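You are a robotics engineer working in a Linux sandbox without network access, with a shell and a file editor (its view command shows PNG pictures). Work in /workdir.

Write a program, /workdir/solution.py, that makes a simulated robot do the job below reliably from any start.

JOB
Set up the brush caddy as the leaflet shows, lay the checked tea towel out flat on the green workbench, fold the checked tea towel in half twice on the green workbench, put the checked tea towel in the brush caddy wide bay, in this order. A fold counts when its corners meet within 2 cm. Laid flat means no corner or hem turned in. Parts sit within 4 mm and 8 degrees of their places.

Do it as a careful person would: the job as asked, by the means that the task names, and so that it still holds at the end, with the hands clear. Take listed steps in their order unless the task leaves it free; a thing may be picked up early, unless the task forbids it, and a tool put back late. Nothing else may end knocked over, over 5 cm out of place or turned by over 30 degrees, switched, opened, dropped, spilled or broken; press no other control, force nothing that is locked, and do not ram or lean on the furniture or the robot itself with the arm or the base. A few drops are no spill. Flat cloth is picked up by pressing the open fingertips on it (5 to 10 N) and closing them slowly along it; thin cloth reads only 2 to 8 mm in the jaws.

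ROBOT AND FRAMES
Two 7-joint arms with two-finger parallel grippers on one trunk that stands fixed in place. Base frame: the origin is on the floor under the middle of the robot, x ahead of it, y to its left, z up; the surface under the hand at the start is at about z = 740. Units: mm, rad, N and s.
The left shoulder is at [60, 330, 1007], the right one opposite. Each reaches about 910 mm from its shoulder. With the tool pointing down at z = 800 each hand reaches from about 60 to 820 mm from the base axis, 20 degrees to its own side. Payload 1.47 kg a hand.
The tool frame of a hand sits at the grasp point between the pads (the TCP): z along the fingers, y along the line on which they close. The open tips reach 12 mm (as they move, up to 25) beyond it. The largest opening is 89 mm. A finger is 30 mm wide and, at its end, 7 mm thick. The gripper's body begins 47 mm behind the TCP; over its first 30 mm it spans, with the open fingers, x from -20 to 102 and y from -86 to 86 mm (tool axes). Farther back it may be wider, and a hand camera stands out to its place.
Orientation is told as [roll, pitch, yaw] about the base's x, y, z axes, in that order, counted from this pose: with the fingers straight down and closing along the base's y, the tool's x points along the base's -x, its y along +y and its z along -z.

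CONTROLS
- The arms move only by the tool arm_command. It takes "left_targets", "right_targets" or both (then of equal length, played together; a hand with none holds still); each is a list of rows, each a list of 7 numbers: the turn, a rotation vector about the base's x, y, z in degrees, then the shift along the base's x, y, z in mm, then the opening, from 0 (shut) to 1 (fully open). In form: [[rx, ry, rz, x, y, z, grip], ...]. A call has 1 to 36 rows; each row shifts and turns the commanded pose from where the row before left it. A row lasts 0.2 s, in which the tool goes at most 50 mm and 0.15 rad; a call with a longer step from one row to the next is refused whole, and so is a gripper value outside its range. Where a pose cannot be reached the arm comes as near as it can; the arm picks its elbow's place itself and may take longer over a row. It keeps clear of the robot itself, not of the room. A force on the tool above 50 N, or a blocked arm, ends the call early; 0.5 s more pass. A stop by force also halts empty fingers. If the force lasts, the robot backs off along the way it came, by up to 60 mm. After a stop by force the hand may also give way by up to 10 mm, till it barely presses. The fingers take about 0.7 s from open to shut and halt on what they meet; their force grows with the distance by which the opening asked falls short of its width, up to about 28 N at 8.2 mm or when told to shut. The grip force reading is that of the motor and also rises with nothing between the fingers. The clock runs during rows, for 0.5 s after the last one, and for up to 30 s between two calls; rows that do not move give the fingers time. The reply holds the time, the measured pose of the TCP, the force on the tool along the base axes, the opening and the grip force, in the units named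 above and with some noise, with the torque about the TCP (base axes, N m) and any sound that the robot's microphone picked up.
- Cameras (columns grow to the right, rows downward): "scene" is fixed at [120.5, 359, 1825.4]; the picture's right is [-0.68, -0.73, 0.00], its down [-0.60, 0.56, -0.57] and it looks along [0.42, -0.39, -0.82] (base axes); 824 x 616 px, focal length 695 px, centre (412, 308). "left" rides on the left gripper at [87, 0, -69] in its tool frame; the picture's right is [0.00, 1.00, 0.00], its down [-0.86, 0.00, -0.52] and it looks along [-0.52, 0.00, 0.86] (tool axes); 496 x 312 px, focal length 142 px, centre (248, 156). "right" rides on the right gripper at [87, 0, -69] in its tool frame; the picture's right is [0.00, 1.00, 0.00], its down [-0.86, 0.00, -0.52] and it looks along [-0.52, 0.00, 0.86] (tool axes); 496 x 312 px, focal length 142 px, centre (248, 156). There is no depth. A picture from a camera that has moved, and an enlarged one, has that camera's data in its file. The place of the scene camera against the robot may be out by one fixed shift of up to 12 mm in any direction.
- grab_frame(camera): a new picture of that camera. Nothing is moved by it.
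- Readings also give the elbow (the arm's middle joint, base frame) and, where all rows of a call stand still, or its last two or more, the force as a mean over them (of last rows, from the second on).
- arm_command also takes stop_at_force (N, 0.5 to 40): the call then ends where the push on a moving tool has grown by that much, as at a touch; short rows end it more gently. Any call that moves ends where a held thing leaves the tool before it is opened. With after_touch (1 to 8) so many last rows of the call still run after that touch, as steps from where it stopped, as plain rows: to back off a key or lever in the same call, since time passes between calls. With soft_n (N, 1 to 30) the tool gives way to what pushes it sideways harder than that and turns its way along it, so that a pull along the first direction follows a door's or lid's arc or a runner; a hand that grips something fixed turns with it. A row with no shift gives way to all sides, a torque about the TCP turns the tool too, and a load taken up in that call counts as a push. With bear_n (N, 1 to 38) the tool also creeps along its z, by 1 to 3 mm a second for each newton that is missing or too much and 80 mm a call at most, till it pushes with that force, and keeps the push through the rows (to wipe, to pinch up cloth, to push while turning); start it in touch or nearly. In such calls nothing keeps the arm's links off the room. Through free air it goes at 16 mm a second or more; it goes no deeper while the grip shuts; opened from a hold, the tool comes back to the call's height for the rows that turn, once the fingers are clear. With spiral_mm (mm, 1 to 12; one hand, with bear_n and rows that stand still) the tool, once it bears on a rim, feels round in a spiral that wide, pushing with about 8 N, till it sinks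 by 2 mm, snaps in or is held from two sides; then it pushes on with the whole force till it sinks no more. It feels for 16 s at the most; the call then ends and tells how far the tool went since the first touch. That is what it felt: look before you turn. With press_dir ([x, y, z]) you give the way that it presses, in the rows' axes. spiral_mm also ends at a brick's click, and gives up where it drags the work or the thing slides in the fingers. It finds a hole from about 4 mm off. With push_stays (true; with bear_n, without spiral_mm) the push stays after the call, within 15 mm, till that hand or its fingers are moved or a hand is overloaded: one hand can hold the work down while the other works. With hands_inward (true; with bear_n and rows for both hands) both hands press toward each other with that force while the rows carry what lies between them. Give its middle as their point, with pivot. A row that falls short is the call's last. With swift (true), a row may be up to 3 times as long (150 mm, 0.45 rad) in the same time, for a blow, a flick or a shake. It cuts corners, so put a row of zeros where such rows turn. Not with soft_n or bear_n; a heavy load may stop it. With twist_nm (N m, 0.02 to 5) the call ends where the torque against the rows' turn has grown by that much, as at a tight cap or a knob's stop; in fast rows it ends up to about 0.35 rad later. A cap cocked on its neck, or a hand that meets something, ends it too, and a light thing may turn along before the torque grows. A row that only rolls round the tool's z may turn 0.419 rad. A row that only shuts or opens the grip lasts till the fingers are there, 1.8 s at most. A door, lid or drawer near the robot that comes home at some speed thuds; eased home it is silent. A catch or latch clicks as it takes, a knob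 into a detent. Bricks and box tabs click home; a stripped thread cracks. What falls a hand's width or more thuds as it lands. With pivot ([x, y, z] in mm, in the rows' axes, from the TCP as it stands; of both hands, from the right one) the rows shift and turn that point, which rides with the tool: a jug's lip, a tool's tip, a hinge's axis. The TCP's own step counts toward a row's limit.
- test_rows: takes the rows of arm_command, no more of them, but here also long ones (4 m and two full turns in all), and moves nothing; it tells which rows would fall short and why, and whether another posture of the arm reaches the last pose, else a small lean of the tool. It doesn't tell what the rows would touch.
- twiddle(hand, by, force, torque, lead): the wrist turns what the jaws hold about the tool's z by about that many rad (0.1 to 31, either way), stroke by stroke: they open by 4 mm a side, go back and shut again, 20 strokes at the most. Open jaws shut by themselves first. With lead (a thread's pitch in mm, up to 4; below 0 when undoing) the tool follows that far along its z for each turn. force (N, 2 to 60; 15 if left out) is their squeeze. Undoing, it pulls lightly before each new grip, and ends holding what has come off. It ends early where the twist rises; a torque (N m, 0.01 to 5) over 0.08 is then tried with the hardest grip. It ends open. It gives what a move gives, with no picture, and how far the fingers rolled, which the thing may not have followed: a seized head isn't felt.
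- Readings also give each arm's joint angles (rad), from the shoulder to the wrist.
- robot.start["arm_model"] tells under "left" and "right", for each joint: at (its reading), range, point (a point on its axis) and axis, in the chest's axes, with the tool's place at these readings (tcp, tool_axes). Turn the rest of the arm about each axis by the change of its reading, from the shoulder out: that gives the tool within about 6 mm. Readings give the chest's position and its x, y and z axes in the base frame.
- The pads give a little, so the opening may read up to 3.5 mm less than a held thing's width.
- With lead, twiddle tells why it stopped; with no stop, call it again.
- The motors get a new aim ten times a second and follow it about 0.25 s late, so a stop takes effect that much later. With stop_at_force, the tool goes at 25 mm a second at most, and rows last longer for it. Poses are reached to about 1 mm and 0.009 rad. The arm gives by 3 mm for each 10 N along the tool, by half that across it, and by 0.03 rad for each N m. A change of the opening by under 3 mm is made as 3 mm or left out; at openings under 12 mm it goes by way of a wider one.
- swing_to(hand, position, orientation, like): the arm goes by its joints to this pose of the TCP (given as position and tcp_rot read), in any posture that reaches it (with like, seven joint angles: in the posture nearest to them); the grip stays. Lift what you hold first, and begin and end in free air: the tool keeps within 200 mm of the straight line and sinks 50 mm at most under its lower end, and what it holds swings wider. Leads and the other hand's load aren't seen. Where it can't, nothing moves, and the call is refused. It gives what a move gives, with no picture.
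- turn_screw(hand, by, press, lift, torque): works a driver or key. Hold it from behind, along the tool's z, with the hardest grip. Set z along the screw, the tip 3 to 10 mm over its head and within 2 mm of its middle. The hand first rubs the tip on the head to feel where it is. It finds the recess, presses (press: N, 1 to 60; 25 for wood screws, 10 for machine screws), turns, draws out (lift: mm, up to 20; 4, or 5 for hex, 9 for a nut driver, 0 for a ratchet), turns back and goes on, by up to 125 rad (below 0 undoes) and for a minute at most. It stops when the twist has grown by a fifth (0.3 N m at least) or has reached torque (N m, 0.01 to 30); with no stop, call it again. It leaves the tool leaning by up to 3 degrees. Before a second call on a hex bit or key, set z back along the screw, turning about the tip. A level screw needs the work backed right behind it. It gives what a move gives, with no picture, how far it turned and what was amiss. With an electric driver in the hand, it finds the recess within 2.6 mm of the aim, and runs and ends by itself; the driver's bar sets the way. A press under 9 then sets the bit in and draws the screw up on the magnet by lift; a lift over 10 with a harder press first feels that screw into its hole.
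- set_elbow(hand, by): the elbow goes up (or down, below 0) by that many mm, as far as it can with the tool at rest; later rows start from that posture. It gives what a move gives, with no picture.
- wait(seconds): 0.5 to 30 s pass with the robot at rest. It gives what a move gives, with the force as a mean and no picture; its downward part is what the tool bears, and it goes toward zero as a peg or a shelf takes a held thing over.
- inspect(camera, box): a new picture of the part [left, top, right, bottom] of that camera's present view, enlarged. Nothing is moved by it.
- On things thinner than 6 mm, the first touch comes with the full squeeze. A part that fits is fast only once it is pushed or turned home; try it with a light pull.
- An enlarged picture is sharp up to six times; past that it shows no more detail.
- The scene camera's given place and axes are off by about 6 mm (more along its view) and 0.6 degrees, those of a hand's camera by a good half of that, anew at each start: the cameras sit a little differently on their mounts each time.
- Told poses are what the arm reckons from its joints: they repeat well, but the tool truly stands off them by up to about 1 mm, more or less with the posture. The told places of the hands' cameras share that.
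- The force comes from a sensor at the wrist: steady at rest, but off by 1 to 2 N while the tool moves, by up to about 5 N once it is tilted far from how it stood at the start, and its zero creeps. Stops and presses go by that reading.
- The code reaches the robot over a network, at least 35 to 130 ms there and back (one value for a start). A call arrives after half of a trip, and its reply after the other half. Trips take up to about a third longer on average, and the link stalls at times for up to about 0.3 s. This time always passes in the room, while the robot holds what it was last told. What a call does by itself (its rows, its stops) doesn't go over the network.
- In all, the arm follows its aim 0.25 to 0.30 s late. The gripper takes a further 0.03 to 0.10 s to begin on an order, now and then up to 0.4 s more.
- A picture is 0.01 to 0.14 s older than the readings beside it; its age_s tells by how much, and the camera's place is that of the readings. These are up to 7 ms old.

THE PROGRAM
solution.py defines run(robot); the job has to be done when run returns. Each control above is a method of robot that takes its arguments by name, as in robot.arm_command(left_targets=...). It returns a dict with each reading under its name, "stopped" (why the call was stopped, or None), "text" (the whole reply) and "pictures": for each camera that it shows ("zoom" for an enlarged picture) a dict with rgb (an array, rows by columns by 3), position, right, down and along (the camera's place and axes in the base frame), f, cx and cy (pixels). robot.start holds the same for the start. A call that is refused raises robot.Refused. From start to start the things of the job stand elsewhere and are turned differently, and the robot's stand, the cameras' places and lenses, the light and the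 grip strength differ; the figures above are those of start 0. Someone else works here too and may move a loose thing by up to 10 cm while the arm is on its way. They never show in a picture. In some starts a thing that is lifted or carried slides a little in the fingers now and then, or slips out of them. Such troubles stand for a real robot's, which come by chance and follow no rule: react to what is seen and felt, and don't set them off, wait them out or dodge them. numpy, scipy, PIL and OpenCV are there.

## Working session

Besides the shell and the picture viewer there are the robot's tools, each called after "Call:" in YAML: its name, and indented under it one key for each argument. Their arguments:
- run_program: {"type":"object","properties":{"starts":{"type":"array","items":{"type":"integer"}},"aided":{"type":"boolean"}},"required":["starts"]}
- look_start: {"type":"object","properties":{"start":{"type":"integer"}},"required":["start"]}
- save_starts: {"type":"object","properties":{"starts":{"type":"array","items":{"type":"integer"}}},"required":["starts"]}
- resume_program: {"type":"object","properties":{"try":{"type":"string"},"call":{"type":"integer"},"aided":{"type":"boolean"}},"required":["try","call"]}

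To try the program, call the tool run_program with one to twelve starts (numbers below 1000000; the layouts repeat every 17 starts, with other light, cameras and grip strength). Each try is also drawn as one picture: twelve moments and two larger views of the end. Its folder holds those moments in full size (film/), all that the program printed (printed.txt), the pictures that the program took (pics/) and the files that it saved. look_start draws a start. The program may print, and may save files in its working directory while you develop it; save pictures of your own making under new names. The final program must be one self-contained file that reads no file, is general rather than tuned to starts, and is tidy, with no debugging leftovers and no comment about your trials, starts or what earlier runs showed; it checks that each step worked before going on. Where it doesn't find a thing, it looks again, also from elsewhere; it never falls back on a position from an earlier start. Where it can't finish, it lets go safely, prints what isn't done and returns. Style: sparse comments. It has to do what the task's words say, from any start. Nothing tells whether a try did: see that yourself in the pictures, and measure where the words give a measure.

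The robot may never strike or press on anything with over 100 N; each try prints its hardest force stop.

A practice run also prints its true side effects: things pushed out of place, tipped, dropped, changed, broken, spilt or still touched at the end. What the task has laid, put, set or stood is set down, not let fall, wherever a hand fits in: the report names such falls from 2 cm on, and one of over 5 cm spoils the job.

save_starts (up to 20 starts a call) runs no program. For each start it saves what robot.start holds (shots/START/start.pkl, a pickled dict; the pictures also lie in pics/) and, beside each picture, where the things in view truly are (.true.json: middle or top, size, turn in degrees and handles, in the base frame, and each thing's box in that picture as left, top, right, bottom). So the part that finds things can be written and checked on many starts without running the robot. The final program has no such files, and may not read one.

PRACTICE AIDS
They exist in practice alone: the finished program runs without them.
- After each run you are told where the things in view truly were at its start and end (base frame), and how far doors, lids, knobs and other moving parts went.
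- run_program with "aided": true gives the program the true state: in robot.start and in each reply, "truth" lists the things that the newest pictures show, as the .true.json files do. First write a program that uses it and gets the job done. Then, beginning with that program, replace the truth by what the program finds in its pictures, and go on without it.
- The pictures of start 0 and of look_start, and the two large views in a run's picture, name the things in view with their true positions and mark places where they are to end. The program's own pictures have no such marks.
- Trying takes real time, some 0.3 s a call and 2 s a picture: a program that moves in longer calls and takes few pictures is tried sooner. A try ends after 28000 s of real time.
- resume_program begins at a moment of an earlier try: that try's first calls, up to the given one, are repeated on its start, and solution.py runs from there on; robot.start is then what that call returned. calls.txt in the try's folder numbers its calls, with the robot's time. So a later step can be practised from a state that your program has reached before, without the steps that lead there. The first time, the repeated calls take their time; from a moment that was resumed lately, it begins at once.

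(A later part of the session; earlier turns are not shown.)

```bash
cd /workdir; cat src/55_assembly.py; cat exp/g0.py exp/g2.py exp/f0.py exp/f1.py; cat cl.sh seq.py r.sh
```

```text
# ---------------------------------------------------------------- setting up the caddy

TRIES = 10
# The leaflet's steps: a part, the place of its foot in the caddy and how deep it goes in.
STEPS = ([(tube, (Caddy.PEGS, v, Caddy.FLOOR), 14) for tube, v in zip(TUBES, Caddy.ROW)]
         + [(brush, (Caddy.PEGS, v, Caddy.PEG_TOP), 61) for brush, v in zip(BRUSHES, Caddy.ROW)]
         + [(STICK, (Caddy.HOLES, v, Caddy.FLOOR), 20) for v in Caddy.ROW]
         + [(HANDLE, (Caddy.SLOT, 0, Caddy.FLOOR), 33)])


def shift_between(old, new):
    """The level motion (p, R) that takes a thing to where it is seen now."""
    swing = new.yaw - old.yaw if isinstance(old, Flat) else 0 if old.upright else heading(new.axis) - heading(old.axis)
    R = turn(UP, swing)
    a, b = (thing.point([0, 0, 0]) if isinstance(thing, Flat) else thing.head if thing.upright else thing.centre
            for thing in (old, new))
    return at(b - R @ a, 0), R


def shifted(pose, motion):
    return motion[0] + motion[1] @ pose[0], motion[1] @ pose[1]


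class Assembly:
    def __init__(self, scene):
        self.scene, self.hands = scene, list(scene.rig.hands.values())
        self.done = []
        self.load = None

    def seat(self, step):
        return step[0].standing(self.scene.caddy, step[1])

    def parts(self, but=None):
        return [self.seat(step) for step in self.done if step is not but] + [part for part in self.scene.loose if part is not but]

    def blocks(self, but=None):
        return self.scene.blocks(self.parts(but))

    def clear_view(self, view, thing, but):
        """The view less the other parts that stand in front of a thing."""
        distance = norm((thing.centre - view.eye)[:2])
        return view.without([part.hull() for part in self.parts(but) if 8 < norm((part.centre - thing.centre)[:2])
                             and norm((part.centre - view.eye)[:2]) < distance + 10])

    def take_stock(self):
        scene = self.scene
        space = scene.survey()
        kinds = [step[0] for step in STEPS if step not in self.done]
        scene.loose = []
        for kind in dict.fromkeys(kinds):
            scene.loose += scene.find_parts(space, kind, kinds.count(kind), self.parts())
        return len(scene.loose) == len(kinds)

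    def carry(self, hand, goal, blocks, load=np.zeros((0, 3))):
        """Up, across and down to a pose, as low as the things on the way allow."""
        points, best = np.vstack([gripper(hand.opening if len(load) else hand.grip), load]), None
        foot = load[np.argmin(load @ hand.R[2])] if len(load) else np.zeros(3)
        for z in np.arange(BENCH + 110, BENCH + 330, 20):
            tops = [(p, R) if p[2] >= z else hand.leaning(at(p, z), R, at(p, z) + R @ foot) for p, R in ((hand.p, hand.R), goal)]
            across = hand.path(*tops, speed=15, spin=5)[len(hand.path(tops[0], speed=15, spin=5)) - 1:]
            gap = clearance(posed(points, across), blocks[blocks[:, 7] > z - 190]).min()
            if best is None or gap > best[0] + 1:
                best = gap, tops
            if gap > 14:
                break
        log("CARRY", z, best[0])  # DEV
        if norm(best[1][0][0] - hand.p) > 2:
            hand.move(best[1][0])
        hand.travel(*best[1][1])
        hand.move(goal, speed=30)

    def holds(self, hand, part):
        return part.width - 4.5 < hand.opening < part.width + 3

    def pick(self, move):
        """Grips a part where a close look shows it."""
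        hand, part = self.scene.use(move.hand), move.part
        hand.grip = part.width + SPARE
        self.carry(hand, (move.pick[0] + HOVER * UP, move.pick[1]), self.blocks())
        TRUTH["tag"] = "pick"  # DEV
        view = self.clear_view(close_view(hand, part.hull()), part, part)
        if isinstance(part, Handle):
            seen, sure = part.fitted([view], 3.0, 1.0, 0.3)
        else:
            seen, sure = part.fitted([view], 7.0, 1.0, 0.3, (35 * (part.upright and part.length > 100), 0))
        log("PICK", part.name, sure, seen.centre - part.centre, seen.axis * 100, true_miss(seen))  # DEV
        note(kind="pick", part=part, seen=seen)  # DEV
        if sure < 0.2:
            if not self.scene.is_doubted(part):
                self.scene.doubted.append(part.centre)
                raise Failed(f"the {part.name} is no longer there")
            seen = part
        p, R = shifted(move.pick, shift_between(part, seen))
        hand.move((p + 32 * UP, R))
        if hand.move(p, stop_at_force=4):
            hand.move(p + HOVER * UP)
            raise Failed(f"something is in the way of the {part.name}")
        hand.set_grip(max(part.width - 9, 0))
        if not self.holds(hand, part):
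            self.let_go(hand, part)
            raise Failed(f"the fingers missed the {part.name}")
        self.load = move, (p, R)
        hand.move(p + HOVER * UP, speed=20)

    def let_go(self, hand, part):
        hand.set_grip(part.width + SPARE, 2)
        self.load = None
        hand.move(hand.p + HOVER * UP, speed=25)

    def put_back(self):
        move, (p, R) = self.load
        if self.holds(move.hand, move.part):
            self.carry(move.hand, (p + HOVER * UP, R), self.blocks(move.part), move.load())
            move.hand.move(p - 3 * UP, stop_at_force=3)
        self.let_go(move.hand, move.part)

    def pass_rim(self, hand, p):
        """Eases the handle past the rim; where an end lands on it, tries again a little toward the other end."""
        along, rim = at(direction(self.scene.caddy.yaw + 90), 0), p[2] + Caddy.RIM - Caddy.FLOOR
        step = 0.0
        for attempt in range(1, 9):
            if not hand.move(at(hand.p, rim - 9), speed=1.5, stop_at_force=2.5):
                return
            on_jaws = hand.p[2] > rim + 7.5
            hand.shift(-0.8 * UP)
            pressed = hand.moment
            hand.shift(4 * UP)
            lever = np.cross(UP, pressed - hand.moment) @ along
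            log("RIM", hand.p - p, pressed - hand.moment, lever)  # DEV
            if on_jaws:
                hand.shift(np.cross(UP, along) * 1.5 * attempt * (-1) ** attempt)
            else:
                step = -np.sign(lever) * (0.8 if lever * step > 0 else 1.4)
                hand.shift(step * along)

    def foot_error(self, hand, rod, view):
        """How far the foot of a held rod, whose height is known, has swung aside in the fingers."""
        points, tangents, signs = rod.contours(view, (0, 0), rod)
        pads, closing = hand.p + 14 * hand.R[:, 2], hand.R[:, 1]

        def moved(points, x):
            return pads + (points - pads) @ turn(closing, x[0]).T + x[1] * closing + x[2] * np.cross(closing, UP) + x[3] * UP

        fits = [refine([view], lambda x, _: (moved(points, x), tangents, signs), [tilt, 0, 0, 0], [4, 2, 1.5, 0.7], (4, 3, 1.8, 1.2))
                for tilt in (0, -4, 4)]
        x, share = max(fits, key=lambda fit: fit[1] - 0.004 * abs(fit[0][0]))
        log("FOOT", x, share, moved(rod.foot, x) - rod.foot)  # DEV
        return at(moved(rod.foot, x) - rod.foot, 0) * (share > 0.5)

    def put(self, move, depth):
        hand, scene, held = move.hand, self.scene, move.part
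        planned, slid = scene.caddy, 0.0
        self.carry(hand, (move.place[0] + (max(depth, 14) + SPARE + 4) * UP, move.place[1]), self.blocks(held), move.load())
        for attempt in range(5):
            if not self.holds(hand, held):
                raise Failed(f"the {held.name} slipped out")
            TRUTH["tag"] = "put"  # DEV
            now = move.carried().moved(-slid * UP, np.eye(3))
            view = close_view(hand, move.goal.hull() * [1, 1, 0] + (BENCH + 25) * UP, 65)
            caddy, share = scene.caddy.fitted([view.without([part.hull() for part in self.parts(held) + [now]])], 3.0, 0.6, 0.3)
            log("PUT", held.name, share, caddy.xy - scene.caddy.xy, caddy.yaw - scene.caddy.yaw, true_miss(now))  # DEV
            note(kind="put", caddy=caddy, before=scene.caddy, nominal=now)  # DEV
            if share < 0.3:
                raise Failed("the caddy is no longer there")
            scene.caddy = caddy
            p, R = shifted(move.place, shift_between(planned, caddy))
            if attempt and isinstance(held, Rod):
                p -= self.foot_error(hand, now, view) + (0, 0, 2, -2, 0)[attempt] * np.cross(R[:, 1], UP)
            hand.move((at(p, min(hand.p[2], p[2] + depth + 10)), R))
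            if isinstance(held, Handle):
                self.pass_rim(hand, p + slid * UP)
            if depth:
                hand.move(at(hand.p, p[2] + depth - 5), speed=2.5, stop_at_force=7) or hand.move(at(hand.p, p[2] - 6), stop_at_force=7)
            else:
                hand.move(p - 6 * UP, stop_at_force=3)
            log("SHORT", hand.p - p)  # DEV
            if depth and hand.p[2] - p[2] > 5:
                stuck = hand.p[2] - p[2] > depth - (13 if isinstance(held, Handle) else 2)
                if not stuck or attempt == 4:
                    hand.play([hand.row()] * 4, bear_n=10, press_dir=[0, 0, -1], **({"spiral_mm": 4} if stuck else {}))
                    log("PRESS", hand.p - p)  # DEV
            short = hand.p[2] - p[2]
            if short < (max(depth - 4, 10) if isinstance(held, Rod) else 12):
                self.let_go(hand, held)
                return move.goal.moved(*shift_between(planned, caddy))
            slid = float(np.clip(short - depth, 0, 12))
            hand.move(at(hand.p, p[2] + depth + slid + 6))
        raise Failed(f"the {held.name} does not go in")

    def moves(self, part, step):
        """A way to its seat: straight there, or else by way of the bay, where it can be gripped anew."""
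        caddy, blocks, seat, depth = self.scene.caddy, self.blocks(part), self.seat(step), step[2]
        direct = plan_move(self.hands, part, seat, depth, blocks)
        if direct or isinstance(part, Handle):
            return direct and (direct.cost, direct, depth)
        middle = caddy.point([Caddy.BAY, 0, Caddy.FLOOR])
        rests = [part.placed(middle + part.length / 2 * UP)]
        for yaw in (180, 270, 90, 225, 135) if not part.upright else ():
            axis = at(direction(caddy.yaw + yaw), 0)
            rests.append(part.placed(middle + part.radius * UP - (70 - part.length / 2) * axis, axis))
        for rest in rests:
            first = plan_move(self.hands, part, rest, 0, blocks)
            second = first and plan_move(self.hands, rest, seat, depth, blocks)
            if second:
                return 10 + first.cost + second.cost, first, 0
        return None

    def seated(self, views, step):
        seat = self.seat(step)
        views = [self.clear_view(view, seat, step) for view in views]
        if isinstance(seat, Handle):
            seen, sure = seat.fitted(views, 2.0, 1.0, 4.0)
        else:
            seen, sure = seat.fitted(views, 3.0, 4.0, 4.0, (step[2] * (not seat.bore), 0))
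        log("CHECK", seat.name, sure, seen.centre - seat.centre, seen.axis * 100, true_miss(seat))  # DEV
        note(kind="check", seat=seat, seen=seen)  # DEV
        return sure > 0.2 and norm(seen.centre - seat.centre) < 7 and abs(seen.centre[2] - seat.centre[2]) < 4

    def look_over(self, steps):
        """Keeps as done those of the steps whose parts are seen in their seats."""
        scene, views = self.scene, []
        hand, target = scene.use(scene.rig.right), scene.caddy.point([85, 0, 70])
        TRUTH["tag"] = "over"  # DEV
        for ahead in (-60, 90):
            look_down(hand, target + at(direction(scene.caddy.yaw) * ahead, 0), 300, hand.bearing(target) + 180)
            views.append(close_view(hand, scene.caddy.point(grid([30, 155], [-100, 100], [8, 120])), 10))
        self.done = steps
        scene.caddy = scene.caddy.fitted([view.without([part.hull() for part in self.parts()]) for view in views], 4.0, 1.5, 0.5)[0]
        self.done = [step for step in steps if self.seated(views, step)]

    def do(self, step):
        scene = self.scene
        for _ in range(3):
            ways = [way for way in (self.moves(part, step) for part in scene.loose if part.name == step[0].name) if way]
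            if not ways:
                raise Failed(f"no {step[0].name} is in sight and in reach")
            _, move, depth = min(ways, key=lambda way: way[0])
            log("MOVE", step[0].name, move.hand.side, move.cost, depth)  # DEV
            self.pick(move)
            rest = self.put(move, depth)
            scene.loose.remove(move.part)
            if depth:
                self.done.append(step)
                TRUTH["tag"] = "check"  # DEV
                if not self.seated([close_view(move.hand, self.seat(step).hull())], step):
                    self.look_over(self.done)
                if step not in self.done:
                    raise Failed(f"the {step[0].name} does not sit right")
                return
            scene.loose.append(rest)
        raise Failed(f"the {step[0].name} cannot be brought to its place")

    def run(self):
        """Returns the names of the parts that are not in place."""
        tried = []
        for attempt in range(TRIES):
            try:
                if self.load:
                    self.put_back()
                if not self.take_stock():
                    if tried:
                        self.look_over(tried)
                    if not self.take_stock() and attempt < TRIES - 3:
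                        raise Failed("not all parts are in sight")
                for step in STEPS:
                    if step not in self.done:
                        tried += [step] * (step not in tried)
                        self.do(step)
                self.look_over(self.done)
                if len(self.done) == len(STEPS):
                    break
            except Failed as trouble:
                log("TROUBLE", trouble)  # DEV
                print(f"Looking again: {trouble}.")
        return [step[0].name for step in STEPS if step not in self.done]


def guard(fn):
    def run(robot):
        try: fn(robot)
        except Exception as e:
            import traceback
            print("FAILED",repr(e)); log("FAILED",repr(e)); log(traceback.format_exc())
    return run
def begin(robot):
    if robot.start['clock']>1: rig,S,R=load_state(robot)
    else:
        rig=Rig(robot); S=Scene(rig); A=Assembly(S); R=Room(S)
        print("LEFT", A.run())
        R.make(); save_state(S,R)
    return rig,S,R,Towel(S)
def mark(rig,name):
    log("MARK",name,rig.reply['clock']); TRUTH['label']=name
def opened(): return TRUTH['checked tea towel']['lies_open']
def spread(T,until):
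    last=None; rig=T.rig; n=0
    while rig.reply['clock']<until:
      try:
        n+=1
        cl=T.look()
        if cl.area>0.6*SIZE**2:
            q=cl.quad(); log("QUAD",q,np.linalg.norm(q-np.roll(q,-1,0),axis=1),[round(cl.gap(p)) for p in q],cl.area/SIZE**2)
            if opened()>=0.93: return cl
            near=[cl.corner_near(cl.point(direction(a))[0],12) for a in (135,225)]
            clean=all(c and c.score>-0.35 for c in near) and norm(near[0].tip-near[1].tip)>255
            mark(rig,'toward' if clean else 'away'); last='near'
            T.take_near_corners(cl); span=T.hang()
            T.lay_toward(span) if clean else T.lay_away(span)
            continue
        head=cl.point(direction(100))[0]; tail=cl.farthest_from(head)
        if last=='kite' and norm(head-tail)>372:
            last='tri'; mark(rig,'tri'); T.lay_triangle(cl); T.take_side_corner(); mark(rig,'first'); T.lay_toward(T.hang())
            continue
        if last=='kite': c=Corner(cl.point(unit(tail-head))[0],[cl.point(unit(tail-head))[1]]*2,0)
        else:
            good=[c for c in cl.corners if c.score>-0.4] or cl.corners[:1]
            c=min(good,key=lambda c:c.tip[1])
        last='kite'; mark(rig,'kite'); T.lay_kite(c)
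      except Failed as e:
        log("TROUBLE",e); last=None; T.let_go()
@guard
def run(robot):
    rig,S,R,T=begin(robot)
    until=rig.reply['clock']+330
    TRUTH['shake']=which()%2
    while True:
        cl=spread(T,until)
        if cl is None: break
        try:
            mark(rig,'fold1'); T.fold_across(cl.quad()); cl=T.look()
            mark(rig,'fold2'); T.fold_along(cl); cl=T.look()
        except Failed as e:
            log("TROUBLE",e); T.let_go()
        if rig.reply['clock']>until-100: break
def gather(T, hand, xy, yaw, opening=46, force=7, steps=6, pitch=0):
    R = tool(yaw, pitch)
    hand.move((at(xy, T.low + 100), R), grip=opening)
    hand.move(at(xy, T.low + 9))
    hand.shift([0, 0, -32], stop_at_force=2.5)
    hand.play([hand.row()] * 2 + hand.grip_rows(0, steps) + [hand.row()], bear_n=force, press_dir=[0, 0, -1])
    log("PINCH", hand.side, xy, yaw, opening, force, "->", hand.opening, hand.p[2])
def side(T, name):
    v = T.rig.picture("scene", [430, 190, 700, 392]); cv2.imwrite("top%02d.png" % (SHOTS[0] + 1), np.uint8(v.rgb[..., ::-1])); SHOTS[0] += 1
    true_towel()
def rect(cloth):
    centre, size, angle = cv2.minAreaRect(np.float32(cloth.outline))
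    centre, along = np.array(centre), direction(angle + 90 * (size[1] > size[0]))
    along *= np.sign(along[1])
    return centre, along, max(size), min(size)
def arc(a, b, low, yaw, p0, p1, height=0.85, n=8):
    L = norm(b - a) / 2
    return [(at(a + (b - a) * (1 - np.cos(t)) / 2, low + height * L * np.sin(t)), tool(yaw, p0 + (p1 - p0) * t / np.pi)) for t in np.linspace(0, np.pi, n + 1)[1:]]
def drag(T, hand, xy, by, force, yaw=180, opening=0, speed=8):
    xy=np.array(xy,float)
    hand.move((at(xy, T.low + 45), tool(yaw)), grip=opening)
    hand.move(at(xy, T.low + 16))
    hand.shift([0, 0, -32], stop_at_force=2)
    n=int(np.ceil(norm(by)/speed))
    hand.play([hand.row()] * 2 + [hand.row(at(by,0)/n)]*n + [hand.row()], bear_n=force, press_dir=[0, 0, -1])
    log("DRAG", xy, by, force, hand.p, hand.force)
    hand.shift([0,0,45])
    T.rig.picture(hand.side); true_towel()
def slide(T, hand, xy, yaw, to, yaw2, force=5, opening=80):
    hand.move(hand.pose(at(hand.p,max(hand.p[2],T.low+100)),hand.yaw))
    hand.travel(at(xy, T.low + 100), tool(yaw)); hand.move(at(xy,T.low+20),grip=opening)
    hand.shift([0, 0, -45], stop_at_force=2)
    hand.play([hand.row()] * 2 + hand.rows((at(to,hand.p[2]),tool(yaw2)),speed=15,spin=5) + [hand.row()], bear_n=force, press_dir=[0, 0, -1])
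    log("SLID", hand.p, hand.yaw, hand.force)
    hand.shift([0,0,80])
def closeup(T, c):
    hand=T.right; R=tool(180,-13); eye=at(c,T.top+260)
    hand.move(hand.pose(at(hand.p,T.top+200),hand.yaw)); hand.travel(eye-R@CAMERA,R)
    v=T.rig.picture("right",[168,60,328,170]); SHOTS[0]+=1; cv2.imwrite("top%02d.png"%SHOTS[0],np.uint8(v.rgb[...,::-1])); true_towel()
def snap(T,cam,box):
    v=T.rig.picture(cam,box); SHOTS[0]+=1; cv2.imwrite("top%02d.png"%SHOTS[0],np.uint8(v.rgb[...,::-1])); true_towel()
def profile(T, c, yaw=180, box=[148,20,348,146]):
    """low side view; camera looks along -direction(yaw)"""
    hand=T.right; R=tool(yaw,-50); 
    d=direction(yaw+180)
    R=tool(yaw,-45); eye=at(np.array(c)+direction(yaw)*170,T.top+75)
    R=tool(yaw+180,40); 
    R=tool(yaw+180,0); eye=at(np.array(c)+direction(yaw)*190,T.top+110)
    hand.move(hand.pose(at(hand.p,T.top+200),hand.yaw)); hand.travel(eye-R@CAMERA+100*UP,R); hand.move(eye-R@CAMERA)
    snap(T,'right',box)
def lowview(T,c,yaw):
    hand=T.right; R=tool(yaw,-60)   # tips point back, camera on top
    hand.move(hand.pose(at(hand.p,T.top+200),hand.yaw))
    R=tool(yaw+180,-60); p=at(np.array(c)-direction(yaw)*175,T.top+45)
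    hand.travel(p+130*UP,R); hand.move(p,grip=88)
    snap(T,'right',[148,0,348,126])
def scoop(T, hand, edge, inward, depth, yaw, force=12, n=12, tilt=3):
    edge=np.array(edge,float); inward=np.array(inward,float); o=depth+6
    R=turn(at(perp(inward),0),-tilt)@tool(yaw)
    c=edge+inward*(o/2-6)
    hand.move(hand.pose(at(hand.p,max(hand.p[2],T.low+100)),hand.yaw))
    hand.travel(at(c, T.low + 100), R); hand.move(at(c,T.low+20),grip=o)
    hand.shift([0, 0, -45], stop_at_force=2.5)
    rows=[hand.row()]*2
    for g in np.linspace(o,14,n+1)[1:]:
        hand.grip=g; rows.append(hand.row(at(inward*(o-14)/2/n,0)))
    rows+=hand.grip_rows(0,1)+[hand.row()]*2
    hand.play(rows, bear_n=force, press_dir=[0, 0, -1])
    log('SCOOP',hand.opening,hand.p)
def run(robot):
    rig=Rig(robot); T=site(rig); hand=rig.right
    hand.grip=88
    cl=T.look(); near=np.percentile(cl.outline[:,0],8); log(near,cl.centre)
    scoop(T,hand,[near,cl.centre[1]],[1,0],70,270)
    snap(T,'right',[110,60,386,234])
    c=hand.p[:2]
    hand.move(at(c,T.top+160),at(c+[120,-60],T.top+160), speed=25)
    rig.wait(3); log('held',hand.opening)
    side(T,'')
    hand.move(at(c+[110,-60],T.top+110),at(c+[10,-60],T.top+50),at(c+[-10,-60],T.top+38), speed=20)
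    hand.shift([0,0,-30],stop_at_force=2.5)
    rows=[hand.row()]
    for g in np.linspace(14,80,9)[1:]:
        hand.grip=g; rows.append(hand.row([-4.2,0,0]))
    hand.play(rows + [hand.row()], bear_n=4, press_dir=[0, 0, -1])
    hand.shift([0,0,100])
    hand.grip=88
    closeup(T,c+[-10,-60])
#!/bin/bash
# cl.sh RUN START : condensed cloth log
awk '/^SITE/{p=1} p' /workdir/runs/$1_start$2/log.txt | grep -v '^   \.' | grep -E "${3:-.}" | sed -e 's/\.0\b//g' -e 's/, /,/g' | cut -c1-${4:-130}
import sys,glob,cv2,numpy as np
"""seq.py run 'start:from-to ...' size"""
rows=[]; S=int(sys.argv[3]) if len(sys.argv)>3 else 330
for spec in sys.argv[2].split():
    s,r=spec.split(':'); a,b=map(int,r.split('-')); ims=[]
    for k in range(a,b+1):
        im=cv2.imread(f'runs/{sys.argv[1]}_start{s}/top{k:02d}.png')
        if im is None: continue
        im=im[-450:,:450]; c=np.zeros((450,450,3),np.uint8); c[-im.shape[0]:,:im.shape[1]]=im; ims.append(cv2.resize(c,(S,S),interpolation=cv2.INTER_AREA))
    if not ims: continue
    cv2.putText(ims[0],s+':'+str(a),(2,16),0,.6,(255,255,255),2); rows.append(ims)
N=max(map(len,rows))
cv2.imwrite('tmp/m.png',np.vstack([np.hstack(r+[r[0]*0]*(N-len(r))) for r in rows]))
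#!/bin/bash
# r.sh [height] [per row] : log and top views of the newest run
d=$(ls -d /workdir/runs/* | tail -1); n=$(basename $d | cut -d_ -f1)
for x in /workdir/runs/${n}_*; do echo "== $(basename $x)"; grep -v '^   \.' $x/log.txt | cut -c1-170; done
python3 /workdir/tops.py $n ${1:-300} ${2:-4}
```

```bash
cd /workdir; grep -v '^   \.' runs/048_start6/log.txt | awk '/^SITE/{exit} {print}' | sed -e 's/\.0\b//g' -e 's/, /,/g' | cut -c1-120 | head -70; grep -c . runs/048_start6/log.txt
```

```text
FIND Caddy 0.61 0.19 [344.6,-125.6] 267.17
CAL right [343.9,-122.3,266.3,0.1] [-0.4,-0.8,-3.1] [-3.2,-1.2,-4.2] 0.98
CAL left [343.4,-123.3,266.1,0.7] [-1.2,-1.6,1.7] [1.4,1.8,-0.5] 0.95
BENCH 204 -95
FIND Board 0.55 0.51 [543.9,-132.3] -86.8
FIND Leaflet 0.68 0.14 [656.1,-305.3] 4.88
PART yellow tube 0.67 [502.7,-109.7,785.1] [-0.5,-0.7,100] miss [-0.3,1.3,0.5] tilt 0 yaw -87
PART red brush 0.4 [557,-107.5,811.1] [-1.7,1.1,100] miss [0,0.5,0] tilt 0 yaw -87
PART paste stick 0.57 [495.1,-326.2,784.6] [-1.9,0.3,100] miss [-0.9,2.8,0] tilt 0 yaw -145
PART paste stick 0.41 [505.4,-155.3,787.7] [-1.3,-0.8,100] miss [0.4,1.7,0] tilt 0 yaw -67
FIND Handle 0.39 0.38 [599.3,-181.7] 90.61
FIND Caddy 0.78 0.57 [344,-122.5] 266.36
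BENCH 204 -107
FIND Board 0.55 0.5 [544.2,-132.7] -86.78
FIND Leaflet 0.6 0.15 [656.6,-303] 4.29
PART yellow tube 0.67 [502.8,-109.7,785.2] [-0.1,-0.5,100] miss [-0.2,1.3,0.5] tilt 0 yaw -87
PART red brush 0.41 [557.3,-107.2,811.1] [-1.5,0.7,100] miss [0.3,0.8,0] tilt 0 yaw -87
PART paste stick 0.64 [497.1,-328,781.3] [-1.2,1.1,100] miss [1.1,1,0] tilt 0 yaw -145
PART paste stick 0.39 [505.8,-155.6,787.7] [-1.2,-0.7,100] miss [0.8,1.4,0] tilt 0 yaw -67
FIND Handle 0.3 0.35 [599.2,-185.2] 90.58
TROUBLE not all parts are in sight
FIND Caddy 0.72 0.49 [343.8,-122.6] 266.42
BENCH 204 -90.37
FIND Board 0.52 0.5 [543.8,-133] -86.79
FIND Leaflet 0.72 0.17 [656.7,-302.4] 4.89
PART yellow tube 0.73 [502.8,-109.9,785.1] [-0.4,-0.7,100] miss [-0.2,1.1,0.5] tilt 0 yaw -87
PART red brush 0.47 [557.1,-107.3,811.2] [-1.6,0.3,100] miss [0.1,0.7,0] tilt 0 yaw -87
PART paste stick 0.46 [505.5,-155.5,788] [-1.1,-0.7,100] miss [0.5,1.5,0] tilt 0 yaw -67
PART paste stick 0.4 [497.1,-328.4,783.2] [-0.5,-1.7,100] miss [1.1,0.6,0] tilt 0 yaw -145
FIND Handle 0.45 0.39 [599.2,-181.7] 90.68
FIND Caddy 0.76 0.46 [344,-122.5] 266.42
BENCH 204 -98
FIND Board 0.52 0.48 [544,-132.6] -86.74
FIND Leaflet 0.69 0.18 [655.9,-304.9] 4.98
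PART yellow tube 0.73 [502.8,-109.9,785.3] [-0.1,-0.7,100] miss [-0.2,1.1,0.5] tilt 0 yaw -87
PART blue brush 0.16 [464.7,-375.7,750.8] [64.2,-76.7,1.9] miss [-89.3,-317.7,-62.7] tilt 0 yaw -87
PART red brush 0.33 [557.1,-107,810.9] [-1.5,-0,100] miss [0.1,1,0] tilt 0 yaw -87
PART paste stick 0.73 [497.8,-327.6,780.8] [-1.2,0,100] miss [1.8,1.4,0] tilt 0 yaw -145
PART paste stick 0.41 [505.6,-155.4,788] [-1.3,-0.5,100] miss [0.6,1.6,0] tilt 0 yaw -67
FIND Handle 0.4 0.36 [598.5,-185.5] 90.72
TROUBLE not all parts are in sight
FIND Caddy 0.75 0.54 [343.7,-122.5] 266.38
BENCH 204 -98
FIND Board 0.56 0.57 [544.1,-132.4] -86.77
FIND Leaflet 0.62 0.15 [656.5,-303.6] 4.68
PART yellow tube 0.62 [502.8,-109.7,784.8] [-0.5,-0.6,100] miss [-0.2,1.3,0.5] tilt 0 yaw -87
PART blue brush 0.2 [428.9,-335.6,811.8] [0.2,0.7,100] miss [-125.1,-277.6,-6] tilt 0 yaw -87
PART red brush 0.42 [557,-107.4,810.9] [-1.5,1,100] miss [0,0.6,0] tilt 0 yaw -87
PART paste stick 0.58 [497,-328,781.7] [-0.2,0.5,100] miss [1,1,0] tilt 0 yaw -145
PART paste stick 0.4 [505.7,-155.5,787.4] [-1.6,-1,100] miss [0.7,1.5,0] tilt 0 yaw -67
FIND Handle 0.32 0.49 [595.7,-181.3] 93.22
FIND Caddy 0.64 0.46 [343.6,-122.6] 266.4
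BENCH 204 -101
FIND Board 0.47 0.46 [543.8,-133] -86.8
FIND Leaflet 0.71 0.34 [654.2,-306.9] 5.81
PART blue tube 0.16 [467,-425.8,758] [98,19.6,-3.2] miss [-30,-414.8,-28] tilt 0 yaw -87
PART yellow tube 0.69 [502.6,-110.2,785.5] [-0.1,-0.2,100] miss [-0.4,0.8,0.5] tilt 0 yaw -87
PART red brush 0.41 [556.3,-107,811.1] [-0.4,-0.2,100] miss [-0.7,1,0] tilt 0 yaw -87
PART paste stick 0.61 [495.9,-327.6,782.8] [-0.3,1.7,100] miss [-0.1,1.4,0] tilt 0 yaw -145
PART paste stick 0.4 [505.4,-155.6,788.1] [-1.4,-1.3,100] miss [0.4,1.4,0] tilt 0 yaw -67
FIND Handle 0.39 0.37 [599.9,-182] 90.32
TROUBLE not all parts are in sight
FIND Caddy 0.78 0.54 [343.8,-122.4] 266.36
BENCH 204 -96.72
FIND Board 0.57 0.52 [544.1,-132.4] -86.83
FIND Leaflet 0.66 0.17 [656.8,-303.5] 4.68
PART yellow tube 0.72 [503,-109.8,785.1] [-0.4,-0.8,100] miss [-0,1.2,0.5] tilt 0 yaw -87
PART blue brush 0.16 [453.6,-396.9,749.4] [75,-66.1,0.6] miss [-100.4,-338.9,-62.7] tilt 0 yaw -87
PART red brush 0.41 [557.2,-107,810.6] [-1.2,-0.1,100] miss [0.2,1,0] tilt 0 yaw -87
PART paste stick 0.77 [496.7,-327.6,781.6] [-0.9,1.8,100] miss [0.7,1.4,0] tilt 0 yaw -145
627
```

```bash
cd /workdir; grep -v '^   \.' runs/048_start15/log.txt | awk '/^SITE/{exit} {print}' | sed -e 's/\.0\b//g' -e 's/, /,/g' | cut -c1-150 | tail -32
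```

```text
PUT paste stick 0.87 [-0,-0] -0.04 miss [-0.6,1.8,-0.1] tilt 0 yaw -90
SHORT [0.4,0.3,0.1]
CHECK paste stick 0.67 [0.2,-0,-2] [-2,4.9,99.9] miss [-0.7,0.7,-0.5] tilt 0 yaw -90
MOVE handle right 6.39 33
CARRY 850 18.69
PICK handle 0.68 [-1.5,-0.7,0] [0,0,100] miss [0.1,0.7,-0.8] tilt 0 yaw -90
CARRY 1010 17.03
PUT handle 0.72 [0.2,-0.8] 0.21 miss [0.9,-0.1,-0.9] tilt 0 yaw -175
RIM [0.6,-0.3,29.8] [0,0,0] 0
RIM [-1.6,-0.1,24.2] [0.1,0.2,-0] -0.19
SHORT [0.2,0.5,18.5]
PRESS [1.9,0.5,13]
PUT handle 0.68 [-0.6,0] 0.05 miss [2.1,0.5,-3.1] tilt 3 yaw -175
RIM [0.1,-0,17.4] [-0,0.1,-0] -0.12
SHORT [2.6,0.7,12.2]
PRESS [4.2,0.8,7.8]
CHECK handle 0.79 [-0.2,-0.5,-1.9] [0,0,100] miss [-0.3,-0.3,-11] tilt 7 yaw -175
CHECK blue tube 0.53 [0.3,-0.4,-0.5] [-0.2,-0.5,100] miss [-1,1.1,-0.1] tilt 0 yaw 180
CHECK yellow tube 0.57 [0.4,-0.1,0.2] [-0.3,-0,100] miss [-1.3,0.5,-0.1] tilt 0 yaw -14
CHECK red tube 0.61 [0.9,-0.3,0.7] [-0.8,0.2,100] miss [-1.5,0.9,-0.1] tilt 0 yaw 45
CHECK blue brush 0.58 [-0.6,-1.4,-1.4] [-1.5,0.7,100] miss [-0,1.1,-0.6] tilt 0 yaw -104
CHECK yellow brush 0.55 [-0.2,-0.8,-0.5] [-0.8,0.3,100] miss [-0.3,0.5,-0.6] tilt 0 yaw -119
CHECK red brush 0.62 [-0.3,0.3,-0.9] [-0.1,0.8,100] miss [-0.5,-0.1,-0.6] tilt 0 yaw -74
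CHECK paste stick 0.29 [0.8,-0.4,-0.9] [-1.1,-2.6,100] miss [-0.6,0.3,-0.6] tilt 0 yaw -165
CHECK paste stick 0.31 [-1,0.3,-0.8] [0.6,-0.7,100] miss [1.1,-0.3,-0.6] tilt 0 yaw 139
CHECK paste stick 0.52 [0.6,-0.3,-0.3] [-2.1,0.7,100] miss [-0.1,1.1,-0.6] tilt 0 yaw -90
CHECK handle 0.56 [-1.5,-2,1.5] [0,0,100] miss [0,0.4,-11] tilt 7 yaw -175
ROOM caddy 0.45 [334.1,-106.6] 275.16 [0.2,0.2]
ROOM caddy 0.46 [334.1,-25.6] 275.13 [0.8,1.2]
ROOM board 0.96 [532,-157.1] -89.93 [-0.4,-0.4]
ROOM board 0.94 [529.7,-39.8] -89.83 [-1.2,0.2]
SAVED at clock 408.8
```

```bash
cd /workdir; sed -n 1,304p src/35_things.py
```

```text
# ---------------------------------------------------------------- the things

BENCH = 740.0
TIP = 23.5


def block(centre, half, top, yaw=0.0, radius=0.0, slope=0.0):
    """An obstacle that rises from the bench: a rounded rectangle and its top, which may slope along it."""
    return np.array([centre[0], centre[1], half[0], half[1], *direction(yaw), radius, top, slope])


class Rod:
    """A round part. Its bands are (from, to, colour) along the axis, from the foot."""

    def __init__(self, name, radius, bands, bore=0.0):
        self.name, self.radius, self.bands, self.bore = name, radius, bands, bore
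        self.length, self.width = bands[-1][1], 2 * radius
        self.colour = bands[0][2]
        self.centre, self.axis = None, UP

    def placed(self, centre, axis=UP):
        rod = copy.copy(self)
        rod.centre, rod.axis = np.array(centre, float), unit(axis)
        return rod

    def standing(self, on, foot):
        return self.placed(on.point(foot) + self.length / 2 * UP)

    def moved(self, p, R):
        return self.placed(p + R @ self.centre, R @ self.axis)

    def end(self, sign):
        return self.centre + sign * self.axis * self.length / 2

    @property
    def foot(self):
        return self.end(-1)

    @property
    def head(self):
        return self.end(1)

    @property
    def upright(self):
        return self.axis[2] > 0.9

    def blocks(self):
        half = norm((self.head - self.centre)[:2])
        top = self.centre[2] + abs(self.axis[2]) * self.length / 2 + self.radius * norm(self.axis[:2])
        return [block(self.centre, (half, 0), top, heading(self.axis), self.radius + 1)]

    @property
    def floor(self):
        return self.centre[2] - (self.length / 2 if self.upright else self.radius)

    def frames(self):
        """All the orientations in which it looks the same; their z is its axis."""
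        y = np.array([0.0, 1, 0]) if self.upright else unit(np.cross(UP, self.axis))
        x = unit(np.cross(y, self.axis))
        frame = np.array([x, np.cross(self.axis, x), self.axis]).T
        if self.upright:
            return [frame @ turn(UP, spin) for spin in range(0, 360, 15)]
        frames = [frame, frame @ turn(UP, 180)]
        return frames + [f @ turn([0, 1, 0], 180) for f in frames if self.bore]

    def holds(self):
        """Ways to grip it: a cost and the tool's pose in its frame."""
        ways = []
        if self.upright:
            for pitch in (0, 10, -10, 20, -20, 32, -32, 44):
                for cost, depth in ((0, 16), (1, 10), (4, 4)):
                    ways.append((cost + (pitch / 12) ** 2, pitch, depth + 8 * (self.length > 100), 13))
        else:
            for pitch in (35, 45, 60, 74, 82, 90, 105, 120, -60, -74, -82, -90, -105, -120):
                sin, cos = np.abs(direction(pitch))[::-1]
                ahead = TIP - (self.radius - 2.5 - 15 * cos) / sin
                for depth in np.arange(10, 43 if self.bore else 66, 9):
                    ways.append((abs(depth - 22) / 15 + (abs(pitch) - 35) / 10, pitch, depth + 13 * direction(pitch)[0], ahead))
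        return [(cost, (self.length / 2 - depth) * UP - ahead * tool(0, pitch)[:, 2], tool(0, pitch))
                for cost, pitch, depth, ahead in ways]

    def hull(self):
        rings = np.vstack([circle(self.radius, z) for z in np.linspace(-0.5, 0.5, 7) * self.length])
        return self.centre + rings @ self.frames()[0].T

    def facing(self, view):
        """Directions across the axis, toward the camera and sideways, and the half angle of the side in view."""
        offset = view.eye - self.centre
        offset = offset - self.axis * (offset @ self.axis)
        toward = unit(offset + 1e-3 * view.axes[:, 0])
        return toward, np.cross(self.axis, toward), np.degrees(np.arccos(self.radius / max(norm(offset), self.radius + 0.1)))

    def contours(self, view, hidden, like):
        """What shows of its outline, bands and ends, but for the lengths hidden at its foot and head."""
        toward, side, half = self.facing(view)
        low, high = hidden[0], self.length - hidden[1]
        parts = []
        for sign in (-1, 1):
            edge = self.foot + self.radius * (turn(self.axis, sign * half) @ toward)
            parts.append(line(edge + (low + 2) * self.axis, edge + (high - 2) * self.axis, 12))
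        for height in [band[0] for band in self.bands] + [self.length]:
            if low <= height <= high:
                parts.append(arc(self.foot + height * self.axis, toward, side, self.radius, -65, 65, 10))
        for sign, covered in ((1, hidden[1]), (-1, hidden[0])):
            if not covered and sign * unit(view.eye - like.end(sign)) @ like.axis > 0.35:
                end = self.end(sign)
                parts.append(arc(end, toward, side, self.radius, 80, 280, 16))
                if self.bore:
                    parts.append(arc(end, toward, sign * side, self.bore, 0, 360, 24, -1))
        return joined(*parts)

    def likeness(self, views, hidden=(0, 0)):
        """How well the colours on it agree with the pictures, from 0 to 1."""
        sums = {}
        for view in views:
            toward, side, half = self.facing(view)
            for low, high, colour in self.bands:
                low, high = max(low, hidden[0]) + 3, min(high, self.length - hidden[1]) - 3
                if colour is None or high <= low:
                    continue
                normals = np.array([turn(self.axis, angle) @ toward for angle in (-35, 0, 35)]).repeat(6, 0)
                points = self.foot + np.tile(np.linspace(low, high, 6), 3)[:, None] * self.axis + self.radius * normals
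                if high > self.length - 4:
                    rim = arc(self.head, toward, side, (self.radius + self.bore) / 2, 0, 360, 8)[0]
                    points, normals = np.vstack([points, rim]), np.vstack([normals, np.tile(self.axis, (8, 1))])
                rays, pixels = view.eye - points, view.project(points)
                weights = np.maximum((rays * normals).sum(1) / np.linalg.norm(rays, axis=1) - 0.1, 0) * view.inside(pixels)
                values = lookup(colours(view), pixels)[:, COLOURS.index(colour)]
                sums[colour] = sums.get(colour, 0) + np.array([values @ weights, weights.sum()])
        shares = [total / weight for total, weight in sums.values() if weight > 0.5]
        return float(min(shares, default=0))

    def fitted(self, views, reach=5.0, tilt=3.0, sink=4.0, hidden=(0, 0)):
        """The rod moved to where the pictures show it, and how sure that is."""
        u = unit(np.cross(UP, self.axis)) if not self.upright else np.array([1.0, 0, 0])
        v = np.cross(self.axis, u)

        def rod(x):
            return self.placed(x[:3], self.axis + np.radians(x[3]) * u + np.radians(x[4]) * v)

        def contours(x, view):
            return rod(x).contours(view, hidden, self)

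        views = [view for view in views if view.inside(view.project(np.array([self.foot, self.centre, self.head]))).any()]
        if not views:
            return self, 0.0
        guess = slide(views, contours, np.r_[self.centre, 0, 0], reach)
        x, share = refine(views, contours, guess, [4, 4, sink, tilt if self.upright else 8, tilt])
        return rod(x), share * rod(x).likeness(views, hidden)

    def candidates(self, space, count):
        """Where it may stand or lie."""
        floor, r, half = BENCH + 5, self.radius, self.length / 2
        shown = [band for band in self.bands if band[2] == self.colour][-1]
        groups = [(self.colour, grid(0, 0, floor + np.linspace(max(shown[0], 0.4 * shown[1]), shown[1] - 12, 4))),
                  ("not " + self.colour, circle(r + 9, floor + shown[1]))]
        if self.bands[-1][2] == self.colour:
            groups.append((self.colour, circle((r + self.bore) / 2, floor + self.length)))
        else:
            groups.append((self.bands[-1][2], circle(r / 2, floor + self.length)))
        rods = [self.placed([x, y, floor + half]) for score, x, y, _ in space.match(groups, [0], count + 2) if score > 0.08]
        z = BENCH + r + 3
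        groups = [(colour, grid(np.linspace(low + 4, high - 4, 4) - half, [-r / 2, r / 2], z))
                  for low, high, colour in self.bands if colour]
        groups.append(("not " + self.colour, np.vstack([grid(np.linspace(-half, half, 4), [-r - 7, r + 7], z),
                                                        grid([-half - 9, half + 9], [-r / 2, r / 2], z)])))
        for score, x, y, yaw in space.match(groups, range(0, 180 if self.bore else 360, 10), count + 1):
            if score > 0.15:
                rods.append(self.placed([x, y, z - 1], at(direction(yaw), 0)))
        return rods


TUBES = [Rod(f"{colour} tube", 15, ((0, 75, colour),), bore=12) for colour in ("blue", "yellow", "red")]
BRUSHES = [Rod(f"{colour} brush", 8.3, ((0, 90, colour), (90, 114, None), (114, 130, "wood")))
           for colour in ("blue", "yellow", "red")]
STICK = Rod("paste stick", 12.5, ((0, 12, "green"), (12, 58, "pale"), (58, 82, "green")))


class Flat:
    """A thing that stands level, given by a point, a yaw and a rise above its usual height."""
    SLOPE = 0.0

    def __init__(self, x, y, yaw, rise=0.0):
        self.xy, self.yaw, self.rise = np.array([x, y], float), float(yaw), float(rise)

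    def point(self, local):
        return np.asarray(local, float) @ turn(UP, self.yaw).T + at(self.xy, BENCH + self.rise)

    def covers(self, points, margin=0.0):
        u, v, du, dv, _ = self.SOLID[0]
        return np.all(np.abs((points[..., :2] - self.xy) @ turn(UP, self.yaw)[:2, :2] - (u, v)) < (du + margin, dv + margin), -1)

    def carry(self, contours):
        points, tangents, signs = contours
        return self.point(points), tangents @ turn(UP, self.yaw).T, signs

    def blocks(self):
        return [block(self.point([u, v, 0]), (du, dv), BENCH + self.rise + top, self.yaw, slope=self.SLOPE)
                for u, v, du, dv, top in self.SOLID]

    def fitted(self, views, reach=5.0, swing=3.0, sink=1.0):
        def contours(x, view):
            return type(self)(*x).carry(self.EDGES)

        x = slide(views, contours, np.r_[self.xy, self.yaw, self.rise], reach)
        x, share = refine(views, contours, x, [4, 4, swing, sink], (reach + 1, 3.0, 1.8, 1.2))
        return type(self)(*x), share

    @classmethod
    def candidates(cls, space, count=1):
        groups = [(colour, points + BENCH * UP) for colour, points in cls.SAMPLES]
        return [(score, cls(x, y, yaw)) for score, x, y, yaw in space.match(groups, cls.YAWS, count)]


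def outline(corners, spacing, sign=0):
    corners = np.array(corners, float)
    return joined(*[line(a, b, int(norm(b - a) / spacing) + 1, sign) for a, b in zip(corners, corners[1:])])


def rectangle(us, vs, z, spacing, sign=0):
    (a, b), (c, d) = sorted(us), sorted(vs)
    return outline([(a, c, z), (b, c, z), (b, d, z), (a, d, z), (a, c, z)], spacing, sign)


class Caddy(Flat):
    """Its x runs from the wide bay to the row of holes; ROW goes from the blue tube to the red one."""
    ROW = (-60, 0, 60)
    BAY, SLOT, PEGS, HOLES = -55.0, 46.0, 76.0, 125.0
    FLOOR, PEG_TOP, RIM = 8.0, 22.0, 30.0
    HOLE_RIMS = joined(*[ring(np.array([125.0, v, 28.0]), 13.9, 24, -1) for v in ROW])
    PEG_RIMS = joined(*[ring(np.array([76.0, v, 22.0]), 9.5, 16, 1) for v in ROW])
    EDGES = joined(HOLE_RIMS, PEG_RIMS, rectangle((104, 150), (-95, 95), 28, 6, 1), rectangle((-155, 155), (-100, 100), 29, 8),
                   *[rectangle(46 + a * np.array([4.4, 7.7]), b * np.array([81.4, 95.6]), 41, 4, 1)
                     for a in (-1, 1) for b in (-1, 1)])
    SOLID = ((0, 0, 155, 100, 8), (0, 98, 155, 2, 31), (0, -98, 155, 2, 31), (153, 0, 2, 100, 31), (-153, 0, 2, 100, 31),
             (125, 0, 26, 96, 28), (76, 0, 11, 72, 22), (46, 89, 8, 7, 42), (46, -89, 8, 7, 42))
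    SAMPLES = (("brown", grid([-135, -80, -25, 30], [-80, 0, 80], 8)),
               ("wood", grid([-148, -50, 50, 148], [-93, 93], 28)),
               ("pale", grid([109, 143], [-85, -30, 30, 85], 28)),
               ("not wood", np.vstack([grid([-140, -50, 50, 140], [-110, 110], 28), grid([-165, 165], [-80, 0, 80], 28)])))
    YAWS = range(0, 360, 4)


class Board(Flat):
    EDGES = outline([(150, -62.5, 6), (150, 62.5, 6), (-150, 62.5, 6), (-150, -62.5, 6), (150, -62.5, 6)], 8)
    SOLID = ((0, 0, 150, 63, 6), (-75, 14, 74, 17, 36), (-75, -40, 60, 10, 16), (52, 48, 97, 10, 16))
    SAMPLES = (("wood", grid(np.linspace(-143, 143, 9), -56, 6)), ("wood", grid([-143, 143], [-40, -20], 6)),
               ("not bench", grid([-140, -100, -50, -10], 14, 36)), ("bench", grid(np.linspace(-140, 140, 9), -69, 6)),
               ("bench", grid([-157, 157], [-55, -35, -15], 6)))
    YAWS = range(-130, -49, 2)


class Leaflet(Flat):
    """Given by the middle of its lower edge; it leans back along its x."""
    EDGES = outline([(135, 210, 265), (0, 210, 1), (0, -210, 1), (135, -210, 265)], 10)
    SOLID = ((97, 0, 98, 211, 194),)
    SLOPE = 265 / 135
    SAMPLES = (("pale", np.vstack([grid(6, np.linspace(-200, 200, 9), 12), grid(35, [-200, 200], 68)])),
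               ("bench", grid(-9, np.linspace(-200, 200, 9), 0)),
               ("not pale", np.vstack([grid(6, [-220, 220], 12), grid(20, [-220, 220], 40)])))
    YAWS = range(-40, 41, 2)


class Handle(Flat):
    """Given by the middle of its lower edge, which runs along its x."""
    name, width, upright, axis = "handle", 6.0, True, UP
    EDGES = joined(*[outline([(-95, v, 20), (-95, v, 50), (-50, v, 90), (50, v, 90), (95, v, 50), (95, v, 20)], 6) for v in (-3, 3)],
                   line(np.array([-50.0, -3, 90]), np.array([-50.0, 3, 90]), 3),
                   line(np.array([50.0, -3, 90]), np.array([50.0, 3, 90]), 3))
    SOLID = ((0, 0, 95, 4, 55), (0, 0, 88, 4, 72), (0, 0, 70, 4, 90))
    SAMPLES = (("busy", grid(np.linspace(-47, 47, 9), 0, 95)), ("busy", grid(np.linspace(-30, 30, 5), 0, 57)),
               ("wood", grid([-85, -60, 60, 85], 0, [25, 50])), ("wood", grid(np.linspace(-45, 45, 5), 0, 90)),
               ("not busy", grid([-70, -60, 60, 70], 0, 95)))
    YAWS = range(0, 180, 3)

    @property
    def centre(self):
        return self.point([0, 0, 0])

    @property
    def floor(self):
        return self.centre[2]

    def frames(self):
        return [turn(UP, self.yaw + spin) for spin in (0, 180)]

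    def holds(self):
        return [(abs(u) / 30 + (pitch / 12) ** 2, np.array([u, 0, 90 - 6.0]) - (TIP - 6) * tool(0, pitch)[:, 2], tool(0, pitch))
                for pitch in (0, 10, -10, 20, -20) for u in (0, 30, -30)]

    def hull(self):
        return self.point(np.vstack([grid(np.linspace(-95, 95, 17), [-3, 3], [0, 50]), grid([-50, 50], [-3, 3], 90)]))

    def standing(self, on, foot):
        return Handle(*on.point(foot)[:2], on.yaw + 90, foot[2])

    def moved(self, p, R):
        x, y, z = p + R @ self.centre
        return Handle(x, y, heading(R @ at(direction(self.yaw), 0)), z - BENCH)


HANDLE = Handle(0, 0, 0)
```

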